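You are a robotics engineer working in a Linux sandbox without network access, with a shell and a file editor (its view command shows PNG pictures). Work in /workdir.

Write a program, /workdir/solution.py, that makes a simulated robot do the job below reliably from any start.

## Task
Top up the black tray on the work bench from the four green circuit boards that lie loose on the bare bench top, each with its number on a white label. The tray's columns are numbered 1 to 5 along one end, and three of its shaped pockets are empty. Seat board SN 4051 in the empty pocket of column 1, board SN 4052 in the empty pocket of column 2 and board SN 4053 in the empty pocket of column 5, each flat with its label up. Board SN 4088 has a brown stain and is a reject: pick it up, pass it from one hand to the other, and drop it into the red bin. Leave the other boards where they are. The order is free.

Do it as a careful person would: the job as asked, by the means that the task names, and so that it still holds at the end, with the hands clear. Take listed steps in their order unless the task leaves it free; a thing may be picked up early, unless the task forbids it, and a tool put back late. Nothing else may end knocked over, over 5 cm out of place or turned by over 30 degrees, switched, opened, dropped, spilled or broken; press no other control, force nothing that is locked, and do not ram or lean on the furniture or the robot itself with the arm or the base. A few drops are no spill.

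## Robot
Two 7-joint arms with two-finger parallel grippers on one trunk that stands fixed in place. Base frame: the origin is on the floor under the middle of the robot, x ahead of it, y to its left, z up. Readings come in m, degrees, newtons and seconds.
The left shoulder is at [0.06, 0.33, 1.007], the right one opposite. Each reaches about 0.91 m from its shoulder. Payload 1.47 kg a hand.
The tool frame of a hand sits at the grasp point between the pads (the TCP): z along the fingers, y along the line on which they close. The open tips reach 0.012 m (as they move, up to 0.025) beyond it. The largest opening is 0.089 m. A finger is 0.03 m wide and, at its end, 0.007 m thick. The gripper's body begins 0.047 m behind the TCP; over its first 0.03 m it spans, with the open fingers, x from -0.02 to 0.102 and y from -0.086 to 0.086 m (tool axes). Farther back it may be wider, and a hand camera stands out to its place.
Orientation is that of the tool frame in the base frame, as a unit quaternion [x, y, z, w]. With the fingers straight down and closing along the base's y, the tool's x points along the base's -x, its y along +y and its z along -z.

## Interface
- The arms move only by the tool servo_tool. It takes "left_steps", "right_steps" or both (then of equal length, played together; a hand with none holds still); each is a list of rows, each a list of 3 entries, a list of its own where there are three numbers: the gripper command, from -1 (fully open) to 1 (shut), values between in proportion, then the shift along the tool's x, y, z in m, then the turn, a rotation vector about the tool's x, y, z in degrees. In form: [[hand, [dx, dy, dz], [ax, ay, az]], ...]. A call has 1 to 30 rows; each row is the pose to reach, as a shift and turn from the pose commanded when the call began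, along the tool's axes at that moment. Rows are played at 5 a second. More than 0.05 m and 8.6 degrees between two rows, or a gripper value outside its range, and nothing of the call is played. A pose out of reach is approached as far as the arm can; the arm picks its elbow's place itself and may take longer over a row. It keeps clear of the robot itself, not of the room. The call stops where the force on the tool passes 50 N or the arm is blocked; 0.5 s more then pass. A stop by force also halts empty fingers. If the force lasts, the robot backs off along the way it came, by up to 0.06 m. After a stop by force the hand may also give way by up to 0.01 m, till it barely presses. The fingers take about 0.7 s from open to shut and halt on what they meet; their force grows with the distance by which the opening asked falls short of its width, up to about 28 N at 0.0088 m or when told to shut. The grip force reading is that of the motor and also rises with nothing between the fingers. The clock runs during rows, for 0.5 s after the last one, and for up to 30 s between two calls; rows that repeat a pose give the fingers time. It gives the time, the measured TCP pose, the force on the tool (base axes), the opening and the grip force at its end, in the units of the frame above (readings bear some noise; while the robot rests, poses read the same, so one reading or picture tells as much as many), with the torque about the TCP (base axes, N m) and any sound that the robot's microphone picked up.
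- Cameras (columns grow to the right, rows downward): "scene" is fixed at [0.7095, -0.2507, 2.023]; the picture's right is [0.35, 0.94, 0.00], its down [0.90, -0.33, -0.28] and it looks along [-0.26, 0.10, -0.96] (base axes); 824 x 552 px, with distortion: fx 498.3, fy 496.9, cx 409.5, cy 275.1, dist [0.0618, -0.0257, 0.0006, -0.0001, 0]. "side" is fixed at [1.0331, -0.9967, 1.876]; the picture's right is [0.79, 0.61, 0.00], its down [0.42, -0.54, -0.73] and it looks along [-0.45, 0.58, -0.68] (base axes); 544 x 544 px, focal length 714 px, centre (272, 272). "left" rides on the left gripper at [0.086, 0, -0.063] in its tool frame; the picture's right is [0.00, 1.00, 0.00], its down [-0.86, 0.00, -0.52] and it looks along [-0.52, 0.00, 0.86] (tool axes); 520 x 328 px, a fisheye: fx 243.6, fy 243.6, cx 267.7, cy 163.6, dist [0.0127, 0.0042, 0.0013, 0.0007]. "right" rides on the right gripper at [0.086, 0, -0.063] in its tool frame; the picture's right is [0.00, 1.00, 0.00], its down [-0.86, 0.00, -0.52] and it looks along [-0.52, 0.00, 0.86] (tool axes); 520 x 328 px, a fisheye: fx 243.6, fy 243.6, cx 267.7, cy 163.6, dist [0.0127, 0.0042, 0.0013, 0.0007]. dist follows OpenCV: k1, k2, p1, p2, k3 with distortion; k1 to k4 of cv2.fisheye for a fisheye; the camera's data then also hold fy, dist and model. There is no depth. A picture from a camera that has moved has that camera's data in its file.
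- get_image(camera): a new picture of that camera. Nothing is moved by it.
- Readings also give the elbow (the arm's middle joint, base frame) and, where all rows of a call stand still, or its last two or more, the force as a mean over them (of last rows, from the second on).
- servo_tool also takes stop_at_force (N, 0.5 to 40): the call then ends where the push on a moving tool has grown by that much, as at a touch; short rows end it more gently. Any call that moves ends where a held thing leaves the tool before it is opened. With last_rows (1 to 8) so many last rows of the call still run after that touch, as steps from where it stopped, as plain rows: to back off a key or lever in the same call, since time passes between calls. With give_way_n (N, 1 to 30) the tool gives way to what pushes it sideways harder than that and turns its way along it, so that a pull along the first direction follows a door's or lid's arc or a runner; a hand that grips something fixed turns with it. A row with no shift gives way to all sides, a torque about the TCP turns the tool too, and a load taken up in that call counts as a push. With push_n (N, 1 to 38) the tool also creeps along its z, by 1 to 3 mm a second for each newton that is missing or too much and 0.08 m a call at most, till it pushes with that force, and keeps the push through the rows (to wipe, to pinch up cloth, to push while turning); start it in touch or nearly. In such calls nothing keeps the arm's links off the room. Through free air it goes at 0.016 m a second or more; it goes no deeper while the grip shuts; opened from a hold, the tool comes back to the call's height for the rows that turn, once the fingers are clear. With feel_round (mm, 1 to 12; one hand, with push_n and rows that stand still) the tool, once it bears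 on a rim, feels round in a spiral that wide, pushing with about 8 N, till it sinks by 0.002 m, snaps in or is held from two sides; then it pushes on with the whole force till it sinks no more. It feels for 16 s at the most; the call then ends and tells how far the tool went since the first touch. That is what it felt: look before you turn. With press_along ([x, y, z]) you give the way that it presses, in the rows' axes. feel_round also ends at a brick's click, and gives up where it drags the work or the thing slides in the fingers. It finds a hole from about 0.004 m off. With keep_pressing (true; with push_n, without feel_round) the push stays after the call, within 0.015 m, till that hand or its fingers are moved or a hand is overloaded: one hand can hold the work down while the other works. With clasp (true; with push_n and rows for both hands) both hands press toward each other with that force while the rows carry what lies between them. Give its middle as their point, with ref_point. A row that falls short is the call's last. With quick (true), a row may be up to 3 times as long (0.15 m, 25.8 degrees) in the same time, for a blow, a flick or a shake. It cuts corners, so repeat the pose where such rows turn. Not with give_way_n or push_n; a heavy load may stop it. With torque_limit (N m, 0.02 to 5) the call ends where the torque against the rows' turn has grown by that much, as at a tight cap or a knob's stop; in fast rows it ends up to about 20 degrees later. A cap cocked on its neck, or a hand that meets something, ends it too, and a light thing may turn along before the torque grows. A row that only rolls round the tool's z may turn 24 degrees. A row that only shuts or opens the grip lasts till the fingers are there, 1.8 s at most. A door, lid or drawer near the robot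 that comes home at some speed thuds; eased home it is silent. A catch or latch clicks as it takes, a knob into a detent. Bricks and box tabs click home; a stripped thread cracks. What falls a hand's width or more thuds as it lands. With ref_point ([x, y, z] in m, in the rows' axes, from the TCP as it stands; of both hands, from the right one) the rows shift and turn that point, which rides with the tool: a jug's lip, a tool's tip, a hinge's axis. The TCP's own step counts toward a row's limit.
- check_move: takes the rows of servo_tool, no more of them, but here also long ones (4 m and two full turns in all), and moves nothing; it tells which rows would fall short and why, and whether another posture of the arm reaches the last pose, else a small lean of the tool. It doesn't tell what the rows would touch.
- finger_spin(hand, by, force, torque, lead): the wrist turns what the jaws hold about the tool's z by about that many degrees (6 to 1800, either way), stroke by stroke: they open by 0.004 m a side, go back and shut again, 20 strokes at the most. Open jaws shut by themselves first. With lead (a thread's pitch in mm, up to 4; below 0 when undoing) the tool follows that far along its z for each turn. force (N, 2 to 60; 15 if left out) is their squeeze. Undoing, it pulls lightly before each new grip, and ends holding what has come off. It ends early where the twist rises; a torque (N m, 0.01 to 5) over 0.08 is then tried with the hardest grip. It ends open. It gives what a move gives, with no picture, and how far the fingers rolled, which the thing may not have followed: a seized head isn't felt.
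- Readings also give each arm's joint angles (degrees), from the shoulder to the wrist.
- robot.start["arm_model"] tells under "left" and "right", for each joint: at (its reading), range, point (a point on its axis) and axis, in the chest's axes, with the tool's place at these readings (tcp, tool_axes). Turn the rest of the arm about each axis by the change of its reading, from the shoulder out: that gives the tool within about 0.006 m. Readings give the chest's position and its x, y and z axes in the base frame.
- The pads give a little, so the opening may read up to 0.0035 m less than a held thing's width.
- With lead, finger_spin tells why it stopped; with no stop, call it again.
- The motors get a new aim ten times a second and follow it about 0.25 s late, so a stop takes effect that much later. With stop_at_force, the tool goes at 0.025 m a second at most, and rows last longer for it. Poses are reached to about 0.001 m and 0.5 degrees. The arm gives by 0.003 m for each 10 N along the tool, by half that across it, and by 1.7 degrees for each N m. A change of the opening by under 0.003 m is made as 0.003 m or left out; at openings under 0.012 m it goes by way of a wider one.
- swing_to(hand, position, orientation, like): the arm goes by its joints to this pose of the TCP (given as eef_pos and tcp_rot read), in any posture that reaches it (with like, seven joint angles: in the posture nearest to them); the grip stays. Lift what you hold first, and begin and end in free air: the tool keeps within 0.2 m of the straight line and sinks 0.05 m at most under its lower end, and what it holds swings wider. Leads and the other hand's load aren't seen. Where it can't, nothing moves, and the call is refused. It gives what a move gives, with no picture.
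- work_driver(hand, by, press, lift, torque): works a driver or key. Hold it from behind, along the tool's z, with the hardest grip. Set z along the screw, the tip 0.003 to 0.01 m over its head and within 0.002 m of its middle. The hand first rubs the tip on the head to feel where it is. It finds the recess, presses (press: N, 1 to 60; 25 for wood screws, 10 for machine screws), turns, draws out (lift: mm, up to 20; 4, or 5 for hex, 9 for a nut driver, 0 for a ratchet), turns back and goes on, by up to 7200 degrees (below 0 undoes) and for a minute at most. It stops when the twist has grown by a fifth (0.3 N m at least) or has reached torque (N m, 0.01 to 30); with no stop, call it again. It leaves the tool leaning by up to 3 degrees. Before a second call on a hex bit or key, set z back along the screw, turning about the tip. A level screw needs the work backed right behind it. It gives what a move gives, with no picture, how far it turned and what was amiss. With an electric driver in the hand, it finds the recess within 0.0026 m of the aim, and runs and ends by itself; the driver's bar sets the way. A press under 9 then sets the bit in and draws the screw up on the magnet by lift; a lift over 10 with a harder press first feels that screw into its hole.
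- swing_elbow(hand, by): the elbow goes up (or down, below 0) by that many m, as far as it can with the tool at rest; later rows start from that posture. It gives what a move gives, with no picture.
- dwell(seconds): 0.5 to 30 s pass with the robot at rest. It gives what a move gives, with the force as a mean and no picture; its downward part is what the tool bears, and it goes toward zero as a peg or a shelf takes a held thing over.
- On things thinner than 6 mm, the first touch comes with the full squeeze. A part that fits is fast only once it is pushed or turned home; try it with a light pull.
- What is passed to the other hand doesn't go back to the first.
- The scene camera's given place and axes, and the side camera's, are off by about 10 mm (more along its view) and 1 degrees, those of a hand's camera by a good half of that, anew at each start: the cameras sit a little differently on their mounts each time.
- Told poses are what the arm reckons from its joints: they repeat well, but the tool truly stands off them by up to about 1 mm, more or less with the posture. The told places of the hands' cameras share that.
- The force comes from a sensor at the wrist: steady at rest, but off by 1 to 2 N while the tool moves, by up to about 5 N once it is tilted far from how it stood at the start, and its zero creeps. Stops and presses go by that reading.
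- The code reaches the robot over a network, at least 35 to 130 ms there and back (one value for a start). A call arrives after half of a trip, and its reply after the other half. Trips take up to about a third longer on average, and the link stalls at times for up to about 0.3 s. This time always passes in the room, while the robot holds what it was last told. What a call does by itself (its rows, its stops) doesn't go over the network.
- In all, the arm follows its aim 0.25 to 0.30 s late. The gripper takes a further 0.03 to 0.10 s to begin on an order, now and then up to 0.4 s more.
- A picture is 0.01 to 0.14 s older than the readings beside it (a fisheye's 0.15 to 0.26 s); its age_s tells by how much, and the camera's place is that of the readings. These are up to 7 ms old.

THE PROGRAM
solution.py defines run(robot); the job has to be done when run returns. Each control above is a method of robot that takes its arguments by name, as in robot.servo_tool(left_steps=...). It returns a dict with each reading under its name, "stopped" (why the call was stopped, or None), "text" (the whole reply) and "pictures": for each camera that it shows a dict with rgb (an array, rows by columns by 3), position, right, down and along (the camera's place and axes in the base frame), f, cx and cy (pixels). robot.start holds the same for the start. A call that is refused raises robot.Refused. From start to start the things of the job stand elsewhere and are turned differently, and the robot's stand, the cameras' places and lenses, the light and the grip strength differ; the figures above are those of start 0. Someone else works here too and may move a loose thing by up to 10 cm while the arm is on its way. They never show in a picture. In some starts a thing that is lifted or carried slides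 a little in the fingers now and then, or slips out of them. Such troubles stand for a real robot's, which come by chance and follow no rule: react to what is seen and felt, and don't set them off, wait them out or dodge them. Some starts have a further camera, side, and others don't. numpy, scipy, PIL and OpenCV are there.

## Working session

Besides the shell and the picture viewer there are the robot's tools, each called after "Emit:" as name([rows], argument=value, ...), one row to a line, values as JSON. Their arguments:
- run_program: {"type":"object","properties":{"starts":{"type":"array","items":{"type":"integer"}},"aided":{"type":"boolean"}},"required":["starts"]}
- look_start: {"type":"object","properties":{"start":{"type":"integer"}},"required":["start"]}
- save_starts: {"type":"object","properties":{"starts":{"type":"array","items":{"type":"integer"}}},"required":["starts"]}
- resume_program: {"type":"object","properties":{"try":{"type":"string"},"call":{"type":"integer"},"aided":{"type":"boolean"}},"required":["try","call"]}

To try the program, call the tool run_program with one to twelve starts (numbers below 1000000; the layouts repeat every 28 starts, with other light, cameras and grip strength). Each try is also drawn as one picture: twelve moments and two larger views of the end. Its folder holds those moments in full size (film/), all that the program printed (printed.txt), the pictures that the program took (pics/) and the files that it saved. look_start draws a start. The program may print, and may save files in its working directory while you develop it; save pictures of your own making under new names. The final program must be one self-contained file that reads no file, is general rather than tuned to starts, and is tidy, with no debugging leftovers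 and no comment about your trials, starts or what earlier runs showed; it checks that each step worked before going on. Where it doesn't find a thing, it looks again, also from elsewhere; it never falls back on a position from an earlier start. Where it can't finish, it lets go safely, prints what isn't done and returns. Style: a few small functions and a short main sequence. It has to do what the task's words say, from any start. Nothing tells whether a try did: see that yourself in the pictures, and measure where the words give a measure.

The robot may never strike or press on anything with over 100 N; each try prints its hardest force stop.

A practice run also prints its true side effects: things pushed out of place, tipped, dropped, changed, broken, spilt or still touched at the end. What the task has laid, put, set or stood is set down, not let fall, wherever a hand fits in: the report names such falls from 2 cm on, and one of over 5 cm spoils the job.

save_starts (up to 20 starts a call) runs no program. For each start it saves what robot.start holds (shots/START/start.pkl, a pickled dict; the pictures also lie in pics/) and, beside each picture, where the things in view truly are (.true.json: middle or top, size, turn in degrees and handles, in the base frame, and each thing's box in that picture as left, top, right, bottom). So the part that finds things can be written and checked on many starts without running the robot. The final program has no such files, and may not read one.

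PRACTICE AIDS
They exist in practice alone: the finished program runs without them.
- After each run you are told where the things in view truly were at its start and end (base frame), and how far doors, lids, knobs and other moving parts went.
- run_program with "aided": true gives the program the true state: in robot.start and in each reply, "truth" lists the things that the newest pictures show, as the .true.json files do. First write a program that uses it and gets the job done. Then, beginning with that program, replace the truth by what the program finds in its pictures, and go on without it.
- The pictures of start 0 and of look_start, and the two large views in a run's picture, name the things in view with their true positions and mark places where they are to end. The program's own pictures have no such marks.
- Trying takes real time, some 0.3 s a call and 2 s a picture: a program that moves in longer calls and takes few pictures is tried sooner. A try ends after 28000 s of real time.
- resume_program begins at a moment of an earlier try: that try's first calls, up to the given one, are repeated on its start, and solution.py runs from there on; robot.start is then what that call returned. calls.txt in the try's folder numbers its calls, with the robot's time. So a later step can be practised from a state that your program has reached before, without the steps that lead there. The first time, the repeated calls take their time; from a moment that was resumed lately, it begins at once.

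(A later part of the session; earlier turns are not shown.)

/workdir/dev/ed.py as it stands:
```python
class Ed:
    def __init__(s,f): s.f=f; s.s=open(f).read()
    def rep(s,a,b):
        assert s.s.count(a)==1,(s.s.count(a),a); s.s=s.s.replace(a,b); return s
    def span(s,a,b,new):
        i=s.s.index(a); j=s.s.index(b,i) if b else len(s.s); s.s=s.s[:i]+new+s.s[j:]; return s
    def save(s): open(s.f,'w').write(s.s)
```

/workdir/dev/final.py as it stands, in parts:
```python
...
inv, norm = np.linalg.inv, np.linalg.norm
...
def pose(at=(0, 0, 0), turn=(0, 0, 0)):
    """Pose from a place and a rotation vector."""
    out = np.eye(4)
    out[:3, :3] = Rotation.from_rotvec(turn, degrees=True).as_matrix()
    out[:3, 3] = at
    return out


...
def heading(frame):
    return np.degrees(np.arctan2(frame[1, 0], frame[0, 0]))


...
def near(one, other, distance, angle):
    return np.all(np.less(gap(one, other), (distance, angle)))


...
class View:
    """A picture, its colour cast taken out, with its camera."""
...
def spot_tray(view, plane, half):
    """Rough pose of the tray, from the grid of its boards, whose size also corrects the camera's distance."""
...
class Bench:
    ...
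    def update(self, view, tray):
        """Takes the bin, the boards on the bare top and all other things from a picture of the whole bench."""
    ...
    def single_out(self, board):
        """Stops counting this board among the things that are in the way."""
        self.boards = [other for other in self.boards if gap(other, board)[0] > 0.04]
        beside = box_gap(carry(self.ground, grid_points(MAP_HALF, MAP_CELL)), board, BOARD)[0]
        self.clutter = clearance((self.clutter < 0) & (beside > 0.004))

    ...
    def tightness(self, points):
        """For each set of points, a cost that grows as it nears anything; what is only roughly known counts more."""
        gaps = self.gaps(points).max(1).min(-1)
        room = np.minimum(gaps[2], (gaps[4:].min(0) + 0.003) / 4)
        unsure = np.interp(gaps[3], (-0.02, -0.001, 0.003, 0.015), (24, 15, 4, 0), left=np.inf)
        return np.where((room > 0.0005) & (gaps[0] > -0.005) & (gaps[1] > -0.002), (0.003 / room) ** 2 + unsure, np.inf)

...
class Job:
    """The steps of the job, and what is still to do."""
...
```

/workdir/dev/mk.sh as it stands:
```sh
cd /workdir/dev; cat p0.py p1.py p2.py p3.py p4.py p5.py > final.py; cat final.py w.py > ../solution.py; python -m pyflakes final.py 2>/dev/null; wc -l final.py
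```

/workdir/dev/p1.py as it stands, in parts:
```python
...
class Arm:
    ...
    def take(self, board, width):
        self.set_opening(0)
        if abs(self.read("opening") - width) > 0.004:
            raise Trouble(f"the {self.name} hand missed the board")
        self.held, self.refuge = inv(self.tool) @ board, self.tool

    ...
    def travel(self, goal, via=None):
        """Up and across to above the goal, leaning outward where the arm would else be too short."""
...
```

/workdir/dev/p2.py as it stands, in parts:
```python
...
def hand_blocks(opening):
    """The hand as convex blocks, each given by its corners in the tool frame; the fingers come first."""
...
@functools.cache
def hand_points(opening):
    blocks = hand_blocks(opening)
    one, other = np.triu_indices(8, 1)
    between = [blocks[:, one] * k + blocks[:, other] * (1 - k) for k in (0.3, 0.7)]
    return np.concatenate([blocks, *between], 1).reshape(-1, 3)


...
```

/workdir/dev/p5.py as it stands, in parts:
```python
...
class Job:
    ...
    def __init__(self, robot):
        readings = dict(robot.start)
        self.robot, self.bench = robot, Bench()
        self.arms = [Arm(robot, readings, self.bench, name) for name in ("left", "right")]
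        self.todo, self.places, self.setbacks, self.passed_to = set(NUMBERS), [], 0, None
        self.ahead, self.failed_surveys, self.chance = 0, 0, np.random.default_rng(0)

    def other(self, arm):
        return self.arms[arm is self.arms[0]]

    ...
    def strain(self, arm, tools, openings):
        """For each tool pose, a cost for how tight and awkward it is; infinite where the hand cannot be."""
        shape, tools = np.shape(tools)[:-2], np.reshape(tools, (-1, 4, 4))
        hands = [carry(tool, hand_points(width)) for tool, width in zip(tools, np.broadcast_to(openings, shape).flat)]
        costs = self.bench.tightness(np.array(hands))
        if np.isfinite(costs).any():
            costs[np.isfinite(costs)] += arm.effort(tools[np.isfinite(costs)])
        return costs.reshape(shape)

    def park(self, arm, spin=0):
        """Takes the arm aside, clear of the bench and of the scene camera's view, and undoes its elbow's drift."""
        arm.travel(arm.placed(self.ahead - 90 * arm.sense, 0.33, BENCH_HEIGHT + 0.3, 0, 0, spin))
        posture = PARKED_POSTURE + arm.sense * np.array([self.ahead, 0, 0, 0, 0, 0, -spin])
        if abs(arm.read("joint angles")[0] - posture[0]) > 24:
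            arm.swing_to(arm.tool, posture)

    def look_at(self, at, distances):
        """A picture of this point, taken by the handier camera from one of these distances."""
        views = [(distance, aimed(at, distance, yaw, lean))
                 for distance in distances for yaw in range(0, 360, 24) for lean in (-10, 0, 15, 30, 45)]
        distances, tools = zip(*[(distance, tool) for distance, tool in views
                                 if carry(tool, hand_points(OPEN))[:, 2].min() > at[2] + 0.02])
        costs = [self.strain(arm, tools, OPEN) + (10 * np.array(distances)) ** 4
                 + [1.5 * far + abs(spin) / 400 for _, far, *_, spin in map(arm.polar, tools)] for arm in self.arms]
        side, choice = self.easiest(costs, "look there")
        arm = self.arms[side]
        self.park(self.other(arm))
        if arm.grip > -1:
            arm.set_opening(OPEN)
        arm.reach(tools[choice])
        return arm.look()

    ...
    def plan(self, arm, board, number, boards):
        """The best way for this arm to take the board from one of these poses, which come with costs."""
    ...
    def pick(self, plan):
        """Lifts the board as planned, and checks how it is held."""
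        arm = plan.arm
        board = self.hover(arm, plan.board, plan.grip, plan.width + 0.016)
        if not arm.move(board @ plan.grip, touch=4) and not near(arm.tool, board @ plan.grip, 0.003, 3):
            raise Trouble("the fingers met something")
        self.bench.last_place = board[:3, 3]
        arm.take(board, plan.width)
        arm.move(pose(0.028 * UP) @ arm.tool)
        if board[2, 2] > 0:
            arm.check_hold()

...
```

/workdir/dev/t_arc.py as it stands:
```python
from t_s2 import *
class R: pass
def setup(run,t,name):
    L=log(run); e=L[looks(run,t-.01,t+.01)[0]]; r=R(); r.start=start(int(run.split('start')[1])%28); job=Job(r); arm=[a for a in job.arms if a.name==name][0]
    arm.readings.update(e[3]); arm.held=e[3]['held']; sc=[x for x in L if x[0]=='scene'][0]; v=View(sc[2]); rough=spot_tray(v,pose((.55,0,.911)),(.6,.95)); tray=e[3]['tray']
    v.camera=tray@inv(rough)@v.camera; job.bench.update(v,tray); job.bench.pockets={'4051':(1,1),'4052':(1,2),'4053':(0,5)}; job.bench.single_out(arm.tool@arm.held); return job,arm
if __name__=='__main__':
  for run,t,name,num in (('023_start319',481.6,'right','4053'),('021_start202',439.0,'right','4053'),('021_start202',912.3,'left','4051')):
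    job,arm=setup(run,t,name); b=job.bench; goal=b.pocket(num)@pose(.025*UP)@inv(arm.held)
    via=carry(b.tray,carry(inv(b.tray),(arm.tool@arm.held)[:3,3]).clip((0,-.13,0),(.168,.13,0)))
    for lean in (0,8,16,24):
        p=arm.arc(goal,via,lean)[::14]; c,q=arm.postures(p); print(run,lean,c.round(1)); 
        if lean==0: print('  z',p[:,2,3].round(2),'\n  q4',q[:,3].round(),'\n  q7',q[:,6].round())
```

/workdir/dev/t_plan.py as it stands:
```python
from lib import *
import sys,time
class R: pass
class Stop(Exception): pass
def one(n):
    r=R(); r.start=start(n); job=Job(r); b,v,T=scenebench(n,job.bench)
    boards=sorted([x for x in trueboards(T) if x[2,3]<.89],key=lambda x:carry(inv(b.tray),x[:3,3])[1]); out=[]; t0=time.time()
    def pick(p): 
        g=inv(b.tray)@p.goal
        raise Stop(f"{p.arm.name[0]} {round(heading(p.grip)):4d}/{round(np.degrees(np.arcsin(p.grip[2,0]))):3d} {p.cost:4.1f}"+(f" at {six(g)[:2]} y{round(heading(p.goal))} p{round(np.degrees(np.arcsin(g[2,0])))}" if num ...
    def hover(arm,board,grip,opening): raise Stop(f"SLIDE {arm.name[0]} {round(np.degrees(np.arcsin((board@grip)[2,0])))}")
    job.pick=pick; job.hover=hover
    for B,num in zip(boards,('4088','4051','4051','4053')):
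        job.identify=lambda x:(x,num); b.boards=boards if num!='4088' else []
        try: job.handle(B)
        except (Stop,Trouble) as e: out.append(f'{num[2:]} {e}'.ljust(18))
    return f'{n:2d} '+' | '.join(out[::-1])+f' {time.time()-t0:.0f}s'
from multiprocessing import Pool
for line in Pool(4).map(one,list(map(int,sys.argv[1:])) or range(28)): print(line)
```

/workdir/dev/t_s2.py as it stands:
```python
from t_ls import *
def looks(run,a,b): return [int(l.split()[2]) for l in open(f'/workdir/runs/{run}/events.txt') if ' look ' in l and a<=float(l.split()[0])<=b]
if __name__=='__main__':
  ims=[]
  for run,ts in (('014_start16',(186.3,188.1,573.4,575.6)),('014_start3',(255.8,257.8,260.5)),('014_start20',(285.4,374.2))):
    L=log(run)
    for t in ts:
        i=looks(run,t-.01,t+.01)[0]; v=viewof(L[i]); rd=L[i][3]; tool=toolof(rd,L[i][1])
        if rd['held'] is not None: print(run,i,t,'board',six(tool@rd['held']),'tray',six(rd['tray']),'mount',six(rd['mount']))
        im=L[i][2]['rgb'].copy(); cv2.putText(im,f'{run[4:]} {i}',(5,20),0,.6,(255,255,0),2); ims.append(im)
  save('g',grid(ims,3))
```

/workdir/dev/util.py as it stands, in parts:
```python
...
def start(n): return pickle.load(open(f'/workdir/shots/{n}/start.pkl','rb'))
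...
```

View /workdir/dev/v/g.png

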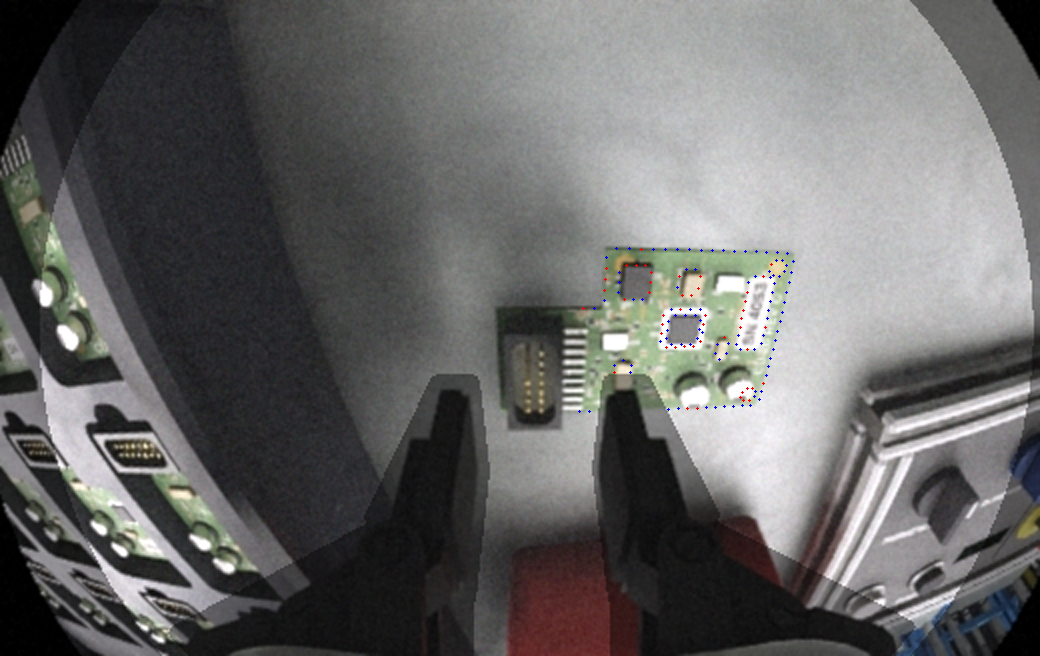

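```bash
cd /workdir/dev && (OMP_NUM_THREADS=1 timeout 280 python t_plan.py > /tmp/plan_a.txt 2>&1); python - <<'E'
from ed import Ed
e=Ed('p2.py')
e.rep('''def hand_points(opening):
    blocks = hand_blocks(opening)
''','''def hand_points(opening):
    """Points all over the hand, and close together on the slanted outer edges of the fingers' links."""
    blocks = hand_blocks(opening)
''')
e.rep('''    return np.concatenate([blocks, *between], 1).reshape(-1, 3)
''','''    slants = np.linspace(blocks[2:4, 1::4], blocks[2:4, 2::4], 12)
    return np.vstack([points.reshape(-1, 3) for points in (blocks, *between, slants)])
''')
e.save()
e=Ed('p5.py')
e.rep('''        self.ahead, self.failed_surveys, self.chance = 0, 0, np.random.default_rng(0)
''','''        self.ahead, self.failed_surveys, self.tried_poses, self.chance = 0, 0, [], np.random.default_rng(0)
''')
e.rep('''        """For each tool pose, a cost for how tight and awkward it is; infinite where the hand cannot be."""
''','''        """For each tool pose, a cost for being tight, awkward or tried in vain; infinite where the hand cannot be."""
''')
e.rep('''        costs = self.bench.tightness(np.array(hands))
''','''        costs = self.bench.tightness(np.array(hands))
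        costs += [3 * sum(near(tool, tried, 0.015, 25) for tried in self.tried_poses) for tool in tools]
''')
e.rep('''        self.park(self.other(arm))
        arm.travel(board @ grip)
''','''        self.tried_poses.append(board @ grip)
        self.park(self.other(arm))
        arm.travel(board @ grip)
''')
e.rep('''        arm.take(board, plan.width)
''','''        arm.take(board, plan.width)
        self.tried_poses.pop()
''')
e.save()
E
sh mk.sh; OMP_NUM_THREADS=1 timeout 280 python t_plan.py > /tmp/plan_b.txt 2>&1; wc -l /tmp/plan_?.txt; diff /tmp/plan_a.txt /tmp/plan_b.txt | grep '^[<>]' | cut -c1-150 | head -40
```

```text
1277 final.py
  28 /tmp/plan_a.txt
  28 /tmp/plan_b.txt
  56 total
<  0 53 r  -90/ 20  2.4 | 51 l   90/ 10  1.4 | 51 l    0/-10  0.7 | 88 l    0/  0  1.5 at [150.  80.] y-70 p45 10s
<  1 53 r  180/ 20  2.8 | 51 SLIDE r 30      | 51 SLIDE l 30      | 88 l    0/  0  1.6 at [150. -80.] y-130 p45 22s
<  2 53 r  -90/ 20  2.8 | 51 l    0/  0  1.9 | 51 l  -90/  0  1.5 | 88 l    0/  0  1.4 at [150.   0.] y-50 p45 7s
<  3 53 r   90/  0  1.1 | 51 SLIDE l 0       | 51 l   90/  0  1.1 | 88 l    0/  0  1.5 at [150. -80.] y-130 p45 14s
<  4 53 r  180/ 10  2.5 | 51 l    0/-10  1.4 | 51 l  180/ 20  3.2 | 88 l    0/  0  1.6 at [150.  80.] y-70 p45 7s
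<  5 53 r  -90/  0  1.1 | 51 SLIDE r 15      | 51 l    0/-10  1.9 | 88 l    0/  0  1.0 at [150.   0.] y-50 p45 20s
<  6 53 r  180/ 40  5.4 | 51 r   90/-10  1.4 | 51 l  180/ 10  2.7 | 88 l   90/ 10  2.4 at [150.  80.] y-70 p45 11s
>  0 53 r  -90/ 20  2.4 | 51 l   90/ 10  1.4 | 51 l    0/-10  0.7 | 88 l    0/  0  1.5 at [150.  80.] y-70 p45 9s
>  1 53 r  180/ 20  2.8 | 51 SLIDE r 30      | 51 SLIDE l 30      | 88 l    0/  0  1.6 at [150. -80.] y-130 p45 24s
>  2 53 r  -90/ 20  2.8 | 51 l    0/  0  1.9 | 51 l  -90/  0  1.5 | 88 l    0/  0  1.4 at [150.   0.] y-50 p45 6s
>  3 53 r   90/  0  1.1 | 51 SLIDE l 0       | 51 l   90/  0  1.1 | 88 l    0/  0  1.5 at [150. -80.] y-130 p45 15s
>  4 53 r  180/ 10  2.5 | 51 l    0/-10  1.4 | 51 l  180/ 20  3.2 | 88 l    0/  0  1.6 at [150.  80.] y-70 p45 6s
>  5 53 r  -90/  0  1.1 | 51 SLIDE r 15      | 51 l    0/-10  1.9 | 88 l    0/  0  1.0 at [150.   0.] y-50 p45 21s
>  6 53 r  180/ 40  5.5 | 51 r   90/-10  1.4 | 51 l  180/ 10  2.7 | 88 l   90/ 10  2.4 at [150.  80.] y-70 p45 8s
<  8 53 SLIDE r 30      | 51 l   90/ 10  1.4 | 51 l    0/-20  1.5 | 88 l    0/  0  1.6 at [150.  80.] y-70 p45 18s
<  9 53 r  -90/ 30  3.4 | 51 l    0/-10  1.2 | 51 l    0/-10  0.6 | 88 l    0/  0  1.7 at [150.  80.] y-70 p45 10s
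>  8 53 SLIDE r 30      | 51 l   90/ 10  1.4 | 51 l    0/-20  1.5 | 88 l    0/  0  1.6 at [150.  80.] y-70 p45 19s
>  9 53 r  -90/ 30  3.4 | 51 l    0/-10  1.2 | 51 l    0/-10  0.6 | 88 l    0/  0  1.7 at [150.  80.] y-70 p45 9s
< 11 53 r    0/ 10  7.0 | 51 l    0/-20  1.4 | 51 l   90/ 20  2.8 | 88 l  -90/  0  3.8 at [150.  80.] y-70 p45 9s
< 12 53 r  -90/ 10  1.4 | 51 l    0/-10  0.7 | 51 l    0/-10  0.8 | 88 l    0/  0  1.5 at [150.  80.] y-70 p45 6s
< 13 53 r    0/ 10  0.8 | 51 l   90/  0  1.0 | 51 l  180/ 20  3.2 | 88 l    0/  0  1.1 at [150. -80.] y-130 p45 7s
< 14 53 r   90/ 10  2.0 | 51 l    0/  0  1.1 | 51 l   90/ 20  2.0 | 88 l    0/  0  1.3 at [150. -80.] y-130 p45 6s
< 15 53 r  180/ 20  2.9 | 51 r  -90/  0  1.0 | 51 l    0/-20  1.3 | 88 l    0/  0  1.4 at [150.  80.] y-70 p45 11s
> 11 53 r   90/ 30  7.4 | 51 l    0/-20  1.4 | 51 l   90/ 20  2.8 | 88 l  -90/  0  3.8 at [150.  80.] y-70 p45 9s
> 12 53 r  -90/ 10  1.4 | 51 l    0/-10  0.7 | 51 l    0/-10  0.8 | 88 l    0/  0  1.5 at [150.  80.] y-70 p45 9s
> 13 53 r    0/ 10  0.8 | 51 l   90/  0  1.0 | 51 l  180/ 20  3.2 | 88 l    0/  0  1.1 at [150. -80.] y-130 p45 8s
> 14 53 r   90/ 10  2.0 | 51 l    0/  0  1.1 | 51 l   90/ 20  2.0 | 88 l    0/  0  1.3 at [150. -80.] y-130 p45 7s
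> 15 53 r  180/ 20  2.9 | 51 r  -90/  0  1.0 | 51 l    0/-20  1.3 | 88 l    0/  0  1.4 at [150.  80.] y-70 p45 10s
< 18 53 r   90/ 10  1.4 | 51 l    0/-20  3.7 | 51 l    0/-20  1.4 | 88 l    0/  0  1.6 at [150.  80.] y-70 p45 9s
< 19 53 r    0/ 20  7.6 | 51 r    0/  0  1.0 | 51 r   90/-10  1.9 | 88 l    0/  0  5.1 at [150.  80.] y-70 p45 8s
< 20 53 l   90/ 40  4.8 | 51 SLIDE l 15      | 51 l   90/-10  2.0 | 88 l  -90/-10  7.6 at [150.  80.] y-130 p45 14s
> 18 53 r   90/ 10  1.4 | 51 l    0/-20  3.7 | 51 l    0/-20  1.4 | 88 l    0/  0  1.6 at [150.  80.] y-70 p45 8s
> 19 53 r    0/ 20  7.6 | 51 r    0/  0  1.0 | 51 r   90/-10  1.9 | 88 l    0/  0  5.1 at [150.  80.] y-70 p45 6s
> 20 53 l   90/ 40  4.8 | 51 SLIDE l 15      | 51 l   90/-10  2.0 | 88 l  -90/-10  7.6 at [150.  80.] y-130 p45 11s
< 23 53 r   90/ 20  2.0 | 51 l   90/ 20  2.5 | 51 SLIDE l -15     | 88 l    0/  0  1.5 at [150. -80.] y-130 p45 13s
< 24 53 r  -90/ 10  1.4 | 51 l   90/  0  1.1 | 51 l   90/  0  1.1 | 88 l    0/  0  1.5 at [150. -80.] y-130 p45 5s
< 25 53 r  -90/-10  1.7 | 51 l   90/ 10  1.5 | 51 l   90/  0  1.1 | 88 l   90/ 10  2.1 at [150. -80.] y-150 p45 4s
< 26 53 r  -90/ 30  3.2 | 51 l    0/  0  1.1 | 51 l   90/  0  3.0 | 88 l    0/  0  1.4 at [150.   0.] y-50 p45 3s
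< 27 53 r  180/ 40  4.8 | 51 SLIDE l 0       | 51 l    0/-20  2.4 | 88 l    0/  0  1.5 at [150.  80.] y-70 p45 7s
> 23 53 r   90/ 20  2.0 | 51 l   90/ 20  2.5 | 51 SLIDE l -15     | 88 l    0/  0  1.5 at [150. -80.] y-130 p45 12s
```

```bash
cd /workdir/dev && cat > t_g.py <<'E'
from t_arc import *
run='030_start354'; L=log(run); e=L[looks(run,215,225)[-1]]; r=R(); r.start=start(354%28); job=Job(r)
sc=[x for x in L[:looks(run,215,225)[-1]] if x[0]=='scene'][-1]; v=View(sc[2]); rough=spot_tray(v,pose((.55,0,.911)),(.6,.95)); tray=e[3]['tray']
v.camera=tray@inv(rough)@v.camera; job.bench.update(v,tray); job.bench.pockets={'4051':(1,1),'4052':(1,2),'4053':(0,5)}
g=pose(np.array([690.8,-441.3,881.3])/1000,(1.5,-1.8,-98.1)); job.bench.single_out(g)
for k in range(3):
    p=job.plan(job.arms[1],g,'4053',[(g,0)]); print(round(p.cost,1),round(heading(p.grip)),round(np.degrees(np.arcsin(p.grip[2,0])))); job.tried_poses.append(g@p.grip)
E
python t_g.py; sh mk.sh; awk 'length>120' final.py | wc -l
```

```text
1277 final.py
0Traceback (most recent call last):
  File "/workdir/dev/t_g.py", line 7, in <module>
    p=job.plan(job.arms[1],g,'4053',[(g,0)]); print(round(p.cost,1),round(heading(p.grip)),round(np.degrees(np.arcsin(p.grip[2,0])))); job.tried_poses.append(g@p.grip)
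                                                                          ~~~~~~~^^^^^^^^
  File "<string>", line 45, in heading
TypeError: 'NoneType' object is not subscriptable
```

Emit:
run_program(starts=[354])

```text
start 354: the program ran to its end; ended at 508 s after 273 calls; force stops 0; side effects: none; picture: runs/031_start354/film.png
truly, at the start (base frame, m): circuit board middle [0.505, 0.478, 0.887], turned 80.0 degrees; rework bin middle [0.51, -0.437, 0.91], turned -180.0 degrees; circuit board middle [0.605, 0.177, 0.887], turned -176.0 degrees; station tray pocket B1 top [0.66, 0.01, 0.911], turned -90.0 degrees; circuit board middle [0.499, 0.339, 0.887], turned -159.0 degrees; station tray pocket B2 top [0.66, -0.063, 0.911], turned -90.0 degrees; circuit board middle [0.744, -0.462, 0.887], turned 2.0 degrees; station tray pocket A5 top [0.548, -0.284, 0.911], turned -90.0 degrees; circuit board middle [0.548, 0.011, 0.918], turned -90.0 degrees; circuit board middle [0.548, -0.137, 0.918], turned -91.0 degrees; circuit board middle [0.548, -0.21, 0.918], turned -90.0 degrees; circuit board middle [0.548, -0.063, 0.918], turned -91.0 degrees; circuit board middle [0.66, -0.138, 0.918], turned -90.0 degrees; circuit board middle [0.66, -0.21, 0.918], turned -90.0 degrees; tester power switch middle [0.747, 0.21, 0.966], turned to 0.0 degrees (shut 0.0, open 90.0)
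truly, at the end (base frame, m): circuit board middle [0.487, -0.435, 0.891], turned -81.0 degrees; rework bin middle [0.509, -0.437, 0.91], turned 180.0 degrees; circuit board middle [0.661, 0.011, 0.918], turned -90.0 degrees; station tray pocket B1 top [0.66, 0.01, 0.911], turned -90.0 degrees; circuit board middle [0.661, -0.064, 0.918], turned -90.0 degrees; station tray pocket B2 top [0.66, -0.063, 0.911], turned -90.0 degrees; circuit board middle [0.548, -0.283, 0.918], turned -90.0 degrees; station tray pocket A5 top [0.548, -0.284, 0.911], turned -90.0 degrees
truly, parts that move: tester power switch turns from 0 (shut) to 90 (open) degrees: 0 at the start, 0 to 0 on the way, 0 at the end; green start button slides from 0 (shut) to 4 (open) mm: -0 at the start, -0 to -0 on the way, -0 at the end; white near button slides from 0 (shut) to 4 (open) mm: -0 at the start, -0 to -0 on the way, -0 at the end; black far button slides from 0 (shut) to 4 (open) mm: -0 at the start, -0 to -0 on the way, -0 at the end; drive switch turns from 0 (shut) to 90 (open) degrees: 0 at the start, 0 to 0 on the way, 0 at the end; clamp switch turns from 0 (shut) to 90 (open) degrees: 0 at the start, 0 to 0 on the way, 0 at the end; red stop button slides from 0 (shut) to 7 (open) mm: 0 at the start, 0 to 0 on the way, 0 at the end; test probes slides from 0 (shut) to 3 (open) mm: -0 at the start, -0 to -0 on the way, -0 at the end
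done 4051 124
done 4053 182
done 4052 272
Setback: the board slipped out of the left hand
Setback: the board slipped out of the left hand
done 4088 503
```

```bash
cd /workdir && sh dev/mk.sh && cp dev/final.py solution.py && wc -l solution.py && cat solution.py | sed -n 1,420p
```

```text
1277 final.py
1277 solution.py
"""Tops up the tray: seats three circuit boards in their pockets, and hands the reject over and into the red bin.

The scene camera gives a rough map of the bench. A hand's camera then finds each board, reads its label and guides
the grip and the seating. Each step is checked; after any setback the bench is surveyed anew.
Lengths are in metres and angles in degrees, unless it says otherwise. A pose is a 4 x 4 matrix.
"""
import collections
import functools
import itertools

import cv2
import numpy as np
from scipy.ndimage import gaussian_filter1d
from scipy.spatial.transform import Rotation

COLUMNS, REJECT = {"4051": 1, "4052": 2, "4053": 5}, "4088"
NUMBERS = [*COLUMNS, REJECT]
UP = np.array([0.0, 0.0, 1.0])
inv, norm = np.linalg.inv, np.linalg.norm


class Trouble(Exception):
    """A step did not work."""


# ---------------------------------------------------------------- poses

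def pose(at=(0, 0, 0), turn=(0, 0, 0)):
    """Pose from a place and a rotation vector."""
    out = np.eye(4)
    out[:3, :3] = Rotation.from_rotvec(turn, degrees=True).as_matrix()
    out[:3, 3] = at
    return out


def frame_of(x, y, z, at):
    return np.vstack([np.column_stack([x, y, z, at]), [0, 0, 0, 1]])


def turn_of(frame):
    return Rotation.from_matrix(frame[:3, :3]).as_rotvec(degrees=True)


def heading(frame):
    return np.degrees(np.arctan2(frame[1, 0], frame[0, 0]))


def carry(frame, points):
    return np.asarray(points) @ frame[:3, :3].T + frame[:3, 3]


def carry_each(frames, points):
    return np.array([carry(frame, points) for frame in frames])


def gap(one, other):
    """Distance and angle between two poses."""
    step = inv(one) @ other
    return norm(step[:3, 3]), norm(turn_of(step))


def near(one, other, distance, angle):
    return np.all(np.less(gap(one, other), (distance, angle)))


def pointing_down(yaw, lean=0.0):
    """Tool turned so that its x has this heading; a lean lifts the camera's side."""
    return pose(turn=(0, 0, yaw)) @ pose(turn=(180, 0, 0)) @ pose(turn=(0, lean, 0))


# ---------------------------------------------------------------- moving

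BENCH_HEIGHT, HEADROOM, OPEN = 0.88, 0.11, 0.089


def batches(rows, size=25):
    return np.array_split(rows, len(rows) // size + 1)


def overhead(tools, room=HEADROOM):
    """The poses, each raised till the whole hand is above all that stands about."""
    tools = np.array(tools)
    tools[:, 2, 3] += (BENCH_HEIGHT + room - carry_each(tools, hand_points(0.04))[..., 2].min(1)).clip(0)
    return tools


class Arm:
    """One arm: its readings, what it can reach, and its moves."""

    def __init__(self, robot, readings, bench, name):
        self.robot, self.readings, self.bench, self.name = robot, readings, bench, name
        model = robot.start["arm_model"][name]
        chest = frame_of(*robot.start["chest axes"], robot.start["chest position"])
        self.rest = np.radians(model["at"])
        self.limit = np.radians(model["range"]) + np.radians([8, -8])
        self.points = carry(chest, model["point"])
        axes = np.array(model["axis"]) @ chest[:3, :3].T
        self.axes = axes / norm(axes, axis=1, keepdims=True)
        self.home = chest @ frame_of(*model["tool_axes"], model["tcp"])
        self.shoulder, self.sense = self.points[0], self.axes[0, 2]
        self.grip, self.held, self.refuge = -1.0, None, None
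        self.mount, self.gauged = np.eye(4), 0.0

    def read(self, what):
        return np.array(self.readings[f"{self.name}_{what}"])

    @property
    def tool(self):
        return pose(self.read("eef_pos"), Rotation.from_quat(self.read("tcp_rot")).as_rotvec(degrees=True))

    def polar(self, frame):
        """A tool pose as bearing, distance, height, two tilts and spin about the shoulder."""
        x, y = frame[:2, 3] - self.shoulder[:2]
        bearing = np.degrees(np.arctan2(y, x))
        local = pose(turn=-bearing * UP) @ frame
        axis = np.cross(local[:3, 2], UP)
        tilt = axis / (norm(axis) + 1e-9) * np.degrees(np.arctan2(norm(axis), -local[2, 2]))
        return np.array([bearing, np.hypot(x, y), frame[2, 3], *tilt[:2], heading(pose(turn=-tilt) @ local)])

    def placed(self, bearing, distance, height, roll, pitch, spin):
        pivot = pose((*self.shoulder[:2], height), bearing * UP)
        return pivot @ pose((distance, 0, 0), (roll, pitch, 0)) @ pointing_down(spin)

    def forward(self, joints):
        """Tool poses, joint places and joint axes for rows of joint angles."""
        frame = np.tile(np.eye(4), (len(joints), 1, 1))
        places, axes = [], []
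        for point, axis, angle in zip(self.points, self.axes, (joints - self.rest).T):
            places.append(frame[:, :3, :3] @ point + frame[:, :3, 3])
            axes.append(frame[:, :3, :3] @ axis)
            link = np.tile(np.eye(4), (len(joints), 1, 1))
            link[:, :3, :3] = Rotation.from_rotvec(angle[:, None] * axis).as_matrix()
            link[:, :3, 3] = point - link[:, :3, :3] @ point
            frame = frame @ link
        return frame @ self.home, np.stack(places, 1), np.stack(axes, 1)

    def solve(self, goals, joints):
        """Joint angles near the given ones that reach the goals, and whether they do."""
        for _ in range(20):
            tools, places, axes = self.forward(joints)
            twist = Rotation.from_matrix(goals[:, :3, :3] @ tools[:, :3, :3].transpose(0, 2, 1)).as_rotvec()
            error = np.hstack([goals[:, :3, 3] - tools[:, :3, 3], 0.2 * twist])
            slope = np.concatenate([np.cross(axes, tools[:, None, :3, 3] - places), 0.2 * axes], 2)
            pull = (slope @ error[..., None])[..., 0]
            slope[((joints <= self.limit[:, 0]) & (pull < 0)) | ((joints >= self.limit[:, 1]) & (pull > 0))] = 0
            damped = slope.transpose(0, 2, 1) @ slope + 2e-4 * np.eye(6)
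            step = (slope @ np.linalg.solve(damped, error[..., None]))[..., 0]
            joints = np.clip(joints + step / np.maximum(1, np.abs(step).max(1, keepdims=True) / 0.4), *self.limit.T)
        return joints, norm(error, axis=1) < 5e-4

    def postures(self, goals):
        """For each goal, how awkward its easiest elbow-up posture is (infinite if there is none), and that posture."""
        bearings, *_, spins = np.transpose([self.polar(goal) for goal in goals])
        seeds = [[self.sense * bearing - swivel, 30, swivel, 80, 0, 80, -self.sense * turn]
                 for bearing, spin in zip(bearings, spins) for swivel in (-40, 0, 40) for turn in (spin, -spin)]
        joints, reached = self.solve(np.repeat(goals, 6, 0), np.radians(seeds))
        elbow = self.forward(joints)[1][:, 3, 2] - self.shoulder[2]
        room = np.minimum(joints - self.limit[:, 0], self.limit[:, 1] - joints).min(1)
        bend, swivel = joints[:, 3], np.abs(joints[:, [2, 4]]).sum(1)
        cost = 4 * np.maximum(0, 0.3 - room) + 20 * np.maximum(0, 1 - bend) ** 2 + 0.3 * swivel
        cost = np.where(reached & (elbow > 0.08) & (bend > 0.58), cost, np.inf).reshape(-1, 6)
        twisted = np.maximum(0, np.abs(spins) - 158) / 10
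        return cost.min(1) + twisted, np.degrees(joints[6 * np.arange(len(cost)) + cost.argmin(1)])

    def effort(self, tools):
        """How awkward it is to come down to each of these poses."""
        return self.postures(np.vstack([tools, overhead(tools)]))[0].reshape(2, -1).sum(0)

    def call(self, method, **arguments):
        reply = getattr(self.robot, method)(**arguments)
        self.readings.update(reply)
        if self.held is not None:
            self.bench.last_place = (self.tool @ self.held)[:3, 3]
            if self.read("opening") < 0.008 or "left the tool" in str(reply["stopped"]):
                self.held = None
                raise Trouble(f"the board slipped out of the {self.name} hand")
        return reply["stopped"]

    def rows(self, path):
        ways = inv(self.tool) @ np.array(path)
        return {f"{self.name}_steps": [[self.grip, way[:3, 3].tolist(), turn_of(way).tolist()] for way in ways]}

    def move(self, goal, touch=None, **options):
        """Straight move, which with touch is slow and ends at that force; tells whether it got there."""
        start = self.tool
        way = inv(start) @ goal
        count = int(max(norm(way[:3, 3]) / (touch / 1000 if touch else 0.025), norm(turn_of(way)) / 6)) + 1
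        path = [start @ pose(way[:3, 3] * k, turn_of(way) * k) for k in np.arange(1, count + 1) / count] + [goal]
        if touch:
            options["stop_at_force"] = touch
        return not any(self.call("servo_tool", **self.rows(part), **options) for part in batches(path))

    def set_opening(self, width):
        self.grip = float(np.clip(1 - 2 * width / OPEN, -1, 1))
        self.call("servo_tool", **self.rows([self.tool] * 2))

    def take(self, board, width):
        self.set_opening(0)
        if abs(self.read("opening") - width) > 0.004:
            raise Trouble(f"the {self.name} hand missed the board")
        self.held, self.refuge = inv(self.tool) @ board, self.tool

    def release(self, by=0.01):
        self.held = None
        self.set_opening(self.read("opening") + by)

    def arc(self, goal, via, lean):
        """A way round the shoulder that keeps the last joint in its range: high and drawn in when empty, else low."""
        start, end = self.polar(self.tool), self.polar(goal)
        for place, last_joint in ((start, self.read("joint angles")[6]), (end, self.postures([goal])[1][0, 6])):
            place[5] -= 360 * np.round((place[5] + self.sense * last_joint) / 360)
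        start[4] -= lean
        done = np.linspace(np.zeros(6), np.ones(6), 200)
        if self.held is None:
            early, late = (slice(1, 5), 0) if end[1] < start[1] else (0, slice(1, 5))
            done[:, early], done[:, late] = 1 - (1 - done[:, early]) ** 2.5, done[:, late] ** 2.5
        path = np.array([self.placed(*between) for between in start + done * (end - start)])
        return overhead(path) if self.held is None else self.bench.low_way(path, self.held, via)

    def confirm(self, goal):
        if not near(self.tool, goal, 0.01, 3):
            raise Trouble(f"the {self.name} hand did not get there")

    def travel(self, goal, via=None):
        """Up and across to above the goal, leaning outward where the arm would else be too short."""
        def shortfall(path):
            return np.isinf(self.postures(path[::12])[0]).sum()

        path = self.arc(goal, via, 0)
        if shortfall(path):
            path = min((self.arc(goal, via, lean) for lean in (0, 8, 16, 24)), key=shortfall)
        if not near(self.tool, path[0], 0.003, 1):
            self.move(path[0])
            self.confirm(path[0])
        if near(self.tool, path[-1], 0.003, 1):
            return
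        rows = np.cumsum([np.max(np.divide(gap(one, other), (0.032, 6))) for one, other in zip(path, path[1:])])
        for part in batches([*path[1:][np.diff(rows.astype(int), prepend=0) > 0], path[-1], path[-1]]):
            if "every row is in reach" not in self.robot.check_move(**self.rows(part))["text"]:
                self.swing(path[-1])
                break
            if self.call("servo_tool", **self.rows(part)):
                break
        self.confirm(path[-1])

    def swing_to(self, goal, like):
        """Goes by the joints, into the posture nearest to this one; tells whether the robot agreed to."""
        try:
            self.call("swing_to", hand=self.name, like=like.tolist(), position=goal[:3, 3].tolist(),
                      orientation=Rotation.from_matrix(goal[:3, :3]).as_quat().tolist())
            return True
        except self.robot.Refused:
            return False

    def swing(self, goal):
        """Goes high up where no smooth way leads to the goal: by the joints, or else straight."""
        start, end = overhead([self.tool, goal], HEADROOM + 0.08)
        self.move(start)
        self.confirm(overhead([self.tool])[0])
        if not self.swing_to(end, self.postures([end])[1][0]):
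            self.move(end, touch=10)
        self.move(goal, touch=10)

    def reach(self, goal):
        """Travels, raises the elbow if it hangs low, and comes gently down to the goal."""
        self.travel(goal)
        if self.held is None and self.read("elbow")[2] < self.shoulder[2] + 0.11:
            self.call("swing_elbow", hand=self.name, by=0.1)
        if not near(self.tool, goal, 0.002, 1) and not self.move(goal, touch=4) and not near(self.tool, goal, 0.004, 3):
            raise Trouble(f"something is in the {self.name} hand's way")

    def look(self):
        """A picture of the hand's camera, whose mount is gauged by where it shows the open fingers."""
        picture = self.robot.get_image(camera=self.name)["pictures"][self.name]
        view, opening = View(picture), self.read("opening")
        if opening > 0.085:
            fingers, share = view.fit(finger_edges(opening), self.tool, [6, 6, 6, 0.3, 0.3, 0.6], (20, 12, 6, 3, 2))
            if share > self.gauged:
                self.mount, self.gauged = inv(view.camera) @ self.tool @ inv(fingers) @ view.camera, share
        view.camera = view.camera @ self.mount
        view.hide(self.tool, hand_blocks(opening)[:4])
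        return view

    def check_hold(self):
        """Measures how the board sits in the fingers, which hide more of it if they hold its edges; gives the view."""
        view = self.look()
        droops = [pose(0.02 * UP, (0, droop, 0)) @ pose(-0.02 * UP) for droop in (0, -10, 10, -22, 22)]
        least = 0.4 if self.read("opening") > BOARD[1] - 0.004 else 0.5
        self.held = inv(self.tool) @ fit_board(view, [self.tool @ droop @ self.held for droop in droops], least)
        return view


# ---------------------------------------------------------------- shapes

LIGHT, GREEN, GOLD = np.array([(0.3, 0.4, 0.3), (-1, 2, -1), (1.5, -0.5, -1)])
BOARD, TRAY, BIN = (0.092, 0.058, 0.0136), (0.58, 0.42, 0.075), (0.16, 0.115, 0.06)
BOARD_CORNERS = np.array(list(itertools.product((-0.5, 0, 0.5), (-0.5, 0.5), (0, 1)))) * BOARD
PCB, CONNECTOR = 0.0016, (-0.034, -0.01)
OUTLINE = [(46, -29), (46, 29), (-13, 29), (-13, 10), (-46, 10), (-46, -29)]
POCKET = [(48.3, -31), (48.3, 31), (-16, 31), (-16, 12), (-48.3, 12), (-48.3, -31)]
PLATE, SEAT = 0.014, 0.031
CAMERA = np.array([0.086, 0, -0.063])
CELLS = {(row, column): pose((0.168 - 0.112 * row, 0.0735 * (column - 3), 0))
         for row in range(4) for column in range(1, 6)}


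def rectangle(x0, x1, y0, y1):
    return [(x1, y0), (x1, y1), (x0, y1), (x0, y0)]


def disc(x, y, radius):
    return [(x + radius * np.cos(a), y + radius * np.sin(a)) for a in np.arange(8) * np.pi / 4]


# What is on a board: outline (mm), height (mm), brightness.
PARTS = {"label": (rectangle(31.8, 40.8, -5, 21), 1.7, 1.0),
         "pins": (rectangle(5.6, 19, -3.6, 9.8), 1.8, 0.95),
         "chip": (rectangle(7.1, 17.5, -2.1, 8.3), 2.6, 0.3),
         "coil": (rectangle(-9.5, -0.5, 14.8, 25.3), 5.0, 0.3),
         "resistor": (rectangle(-8.6, -3.2, -19.7, -7.7), 3.0, 0.85),
         "diode": (rectangle(8.4, 14.8, 15.5, 23.7), 3.5, 0.85),
         "fuse": (rectangle(24.3, 28.3, -7.7, 0.3), 3.0, 0.85),
         "crystal": (rectangle(20, 28.3, 18.3, 22.5), 4.0, 0.95),
         "pad": (disc(41, -24, 3.1), 1.6, 0.85),
         "other pad": (disc(41, 24, 3.1), 1.6, 0.85),
         "can": (disc(18.6, -18.9, 5.5), 9.0, 0.8),
         "other can": (disc(34.3, -16.7, 5.5), 9.0, 0.8),
         "connector": (rectangle(-44.5, -25.5, -27.5, 7.5), 13.6, 0.25)}

# Digits as pen strokes, in tenths of a millimetre.
STROKES = {"0": [0, 18, 7, 14, 10, 5, 10, -5, 7, -14, 0, -18, -7, -14, -10, -5, -10, 5, -7, 14, 0, 18],
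           "1": [-9, 11, 1, 18, 1, -17, -10, -17, 13, -17],
           "2": [-10, 11, -6, 17, 1, 18, 7, 16, 10, 9, 7, 2, -6, -9, -10, -17, 13, -17],
           "3": [-10, 11, -6, 17, 1, 18, 7, 16, 9, 9, 5, 2, -3, 1, 6, 0, 11, -8, 8, -15, 0, -18, -7, -16, -11, -10],
           "5": [11, 18, -7, 18, -9, 0, -3, 4, 5, 4, 10, -2, 11, -8, 7, -15, 0, -18, -7, -16, -11, -11],
           "8": [0, 1, 7, 4, 9, 10, 6, 16, 0, 18, -6, 16, -9, 10, -7, 4,
                 7, -1, 10, -8, 7, -15, 0, -18, -7, -15, -10, -8, -7, -1, 0, 1]}


def edges(corners, height, colour, spacing, margin=0.0):
    """Rows of point, direction, outward normal and colour change along a flat polygon (mm)."""
    rows = []
    corners = np.array([(x, y, height) for x, y in corners]) / 1000
    for one, other in zip(corners, np.roll(corners, -1, 0)):
        length = norm(other - one) * 1000
        along = (other - one) / norm(other - one)
        count = max(1, round((length - 2 * margin) / spacing))
        for far in margin + (np.arange(count) + 0.5) / count * (length - 2 * margin):
            rows.append([one + along * far / 1000, along, np.cross(along, UP), colour])
    return np.array(rows)


def board_edges():
    rim = edges(OUTLINE, 1.6, -GREEN, 3.5, 1)
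    colours = {**dict.fromkeys(("label", "pins", "resistor", "diode", "fuse"), GREEN),
               **dict.fromkeys(("chip", "coil"), LIGHT), **dict.fromkeys(("pad", "other pad"), -GOLD)}
    parts = [edges(*PARTS[name][:2], colour, 3, 0.5) for name, colour in colours.items()]
    return np.vstack([rim[rim[:, 0, 0] > -0.02], *parts])


def back_edges():
    """The outline of a board that lies upside down, sloping from its connector to its cans."""
    rim = edges(OUTLINE, 0, -GREEN, 3.5, 1)
    rim[:, 0, 2] = 0.07 * rim[:, 0, 0]
    return rim


def tray_edges():
    rim = edges(POCKET, 1000 * PLATE, 2 * LIGHT, 7, 4)
    rim = rim[norm(rim[:, 0, :2] - (-0.048, CONNECTOR[1]), axis=1) > 0.011]
    return np.vstack([rim + [cell[:3, 3], [0] * 3, [0] * 3, [0] * 3] for cell in CELLS.values()])


def box_gap(points, frame, size, wall=np.inf):
    """How far the points keep from a box on the frame's plane, or from its walls: sideways, and upward."""
    local = carry(inv(frame), points)
    out = np.abs(local[..., :2]) - np.divide(size[:2], 2)
    beside = norm(out.clip(0), axis=-1) + out.max(-1).clip(max=0)
    return np.maximum(beside, -wall - beside), local[..., 2] - size[2]


def grid_points(half, cell):
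    """Points of a grid on the plane z = 0, this far to each side of the origin."""
    x, y = np.meshgrid(*(np.arange(-round(h / cell), round(h / cell) + 1) * cell for h in half))
    return np.dstack([x, y, 0 * x])


def tip_reach(opening):
    """How far the finger tips stand beyond the TCP."""
    return np.sqrt(0.055 ** 2 - (opening / 2 - 0.009) ** 2) - 0.03


def finger_edges(opening):
    half, tip = opening / 2, tip_reach(opening) - 0.0027
    rows = []
    for side in (-1, 1):
        x, y, z = np.eye(3) * [1, side, 1]
        for k in np.linspace(0, 1, 6):
            rows += [[0.016 * x + (half + 0.0068) * y + (tip - 0.002 - 0.007 * k) * z, z, y, LIGHT],
                     [0.016 * x + (half + 0.0035 + 0.0025 * k) * y + tip * z, y, z, LIGHT],
                     [-0.0144 * x + (half + 0.0002) * y + (tip - 0.006 - 0.022 * k) * z, z, -y, LIGHT],
                     [(0.01 - 0.02 * k) * x + half * y + (tip + 0.00127) * z, x, -y, LIGHT]]
    return np.array(rows)


def hand_blocks(opening):
    """The hand as convex blocks, each given by its corners in the tool frame; the fingers come first."""
    half, tip = opening / 2, tip_reach(opening)
    root = [(half, tip - 0.042), (half + 0.015, tip - 0.042)]
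    finger = root + [(half, tip), (half + 0.009, tip)]
    link = root + [(0.051 + 0.8 * half, tip - 0.066 - 0.35 * half), (0.012, -0.08)]
    blocks = [[(x, side * y, z) for x in (-width, width) for y, z in section]
              for width, section in ((0.016, finger), (0.013, link)) for side in (-1, 1)]
    blocks.append([(x, y, z) for width, z in ((0.022, -0.047), (0.05, -0.22))
                   for x in (-width, width) for y in (-0.05, 0.05)])
    for x, z in (((-0.058, -0.03), (-0.08, -0.12)), ((0.07, 0.105), (-0.06, -0.1))):
        blocks.append(list(itertools.product(x, (-0.02, 0.02), z)))
    return np.array(blocks)
```

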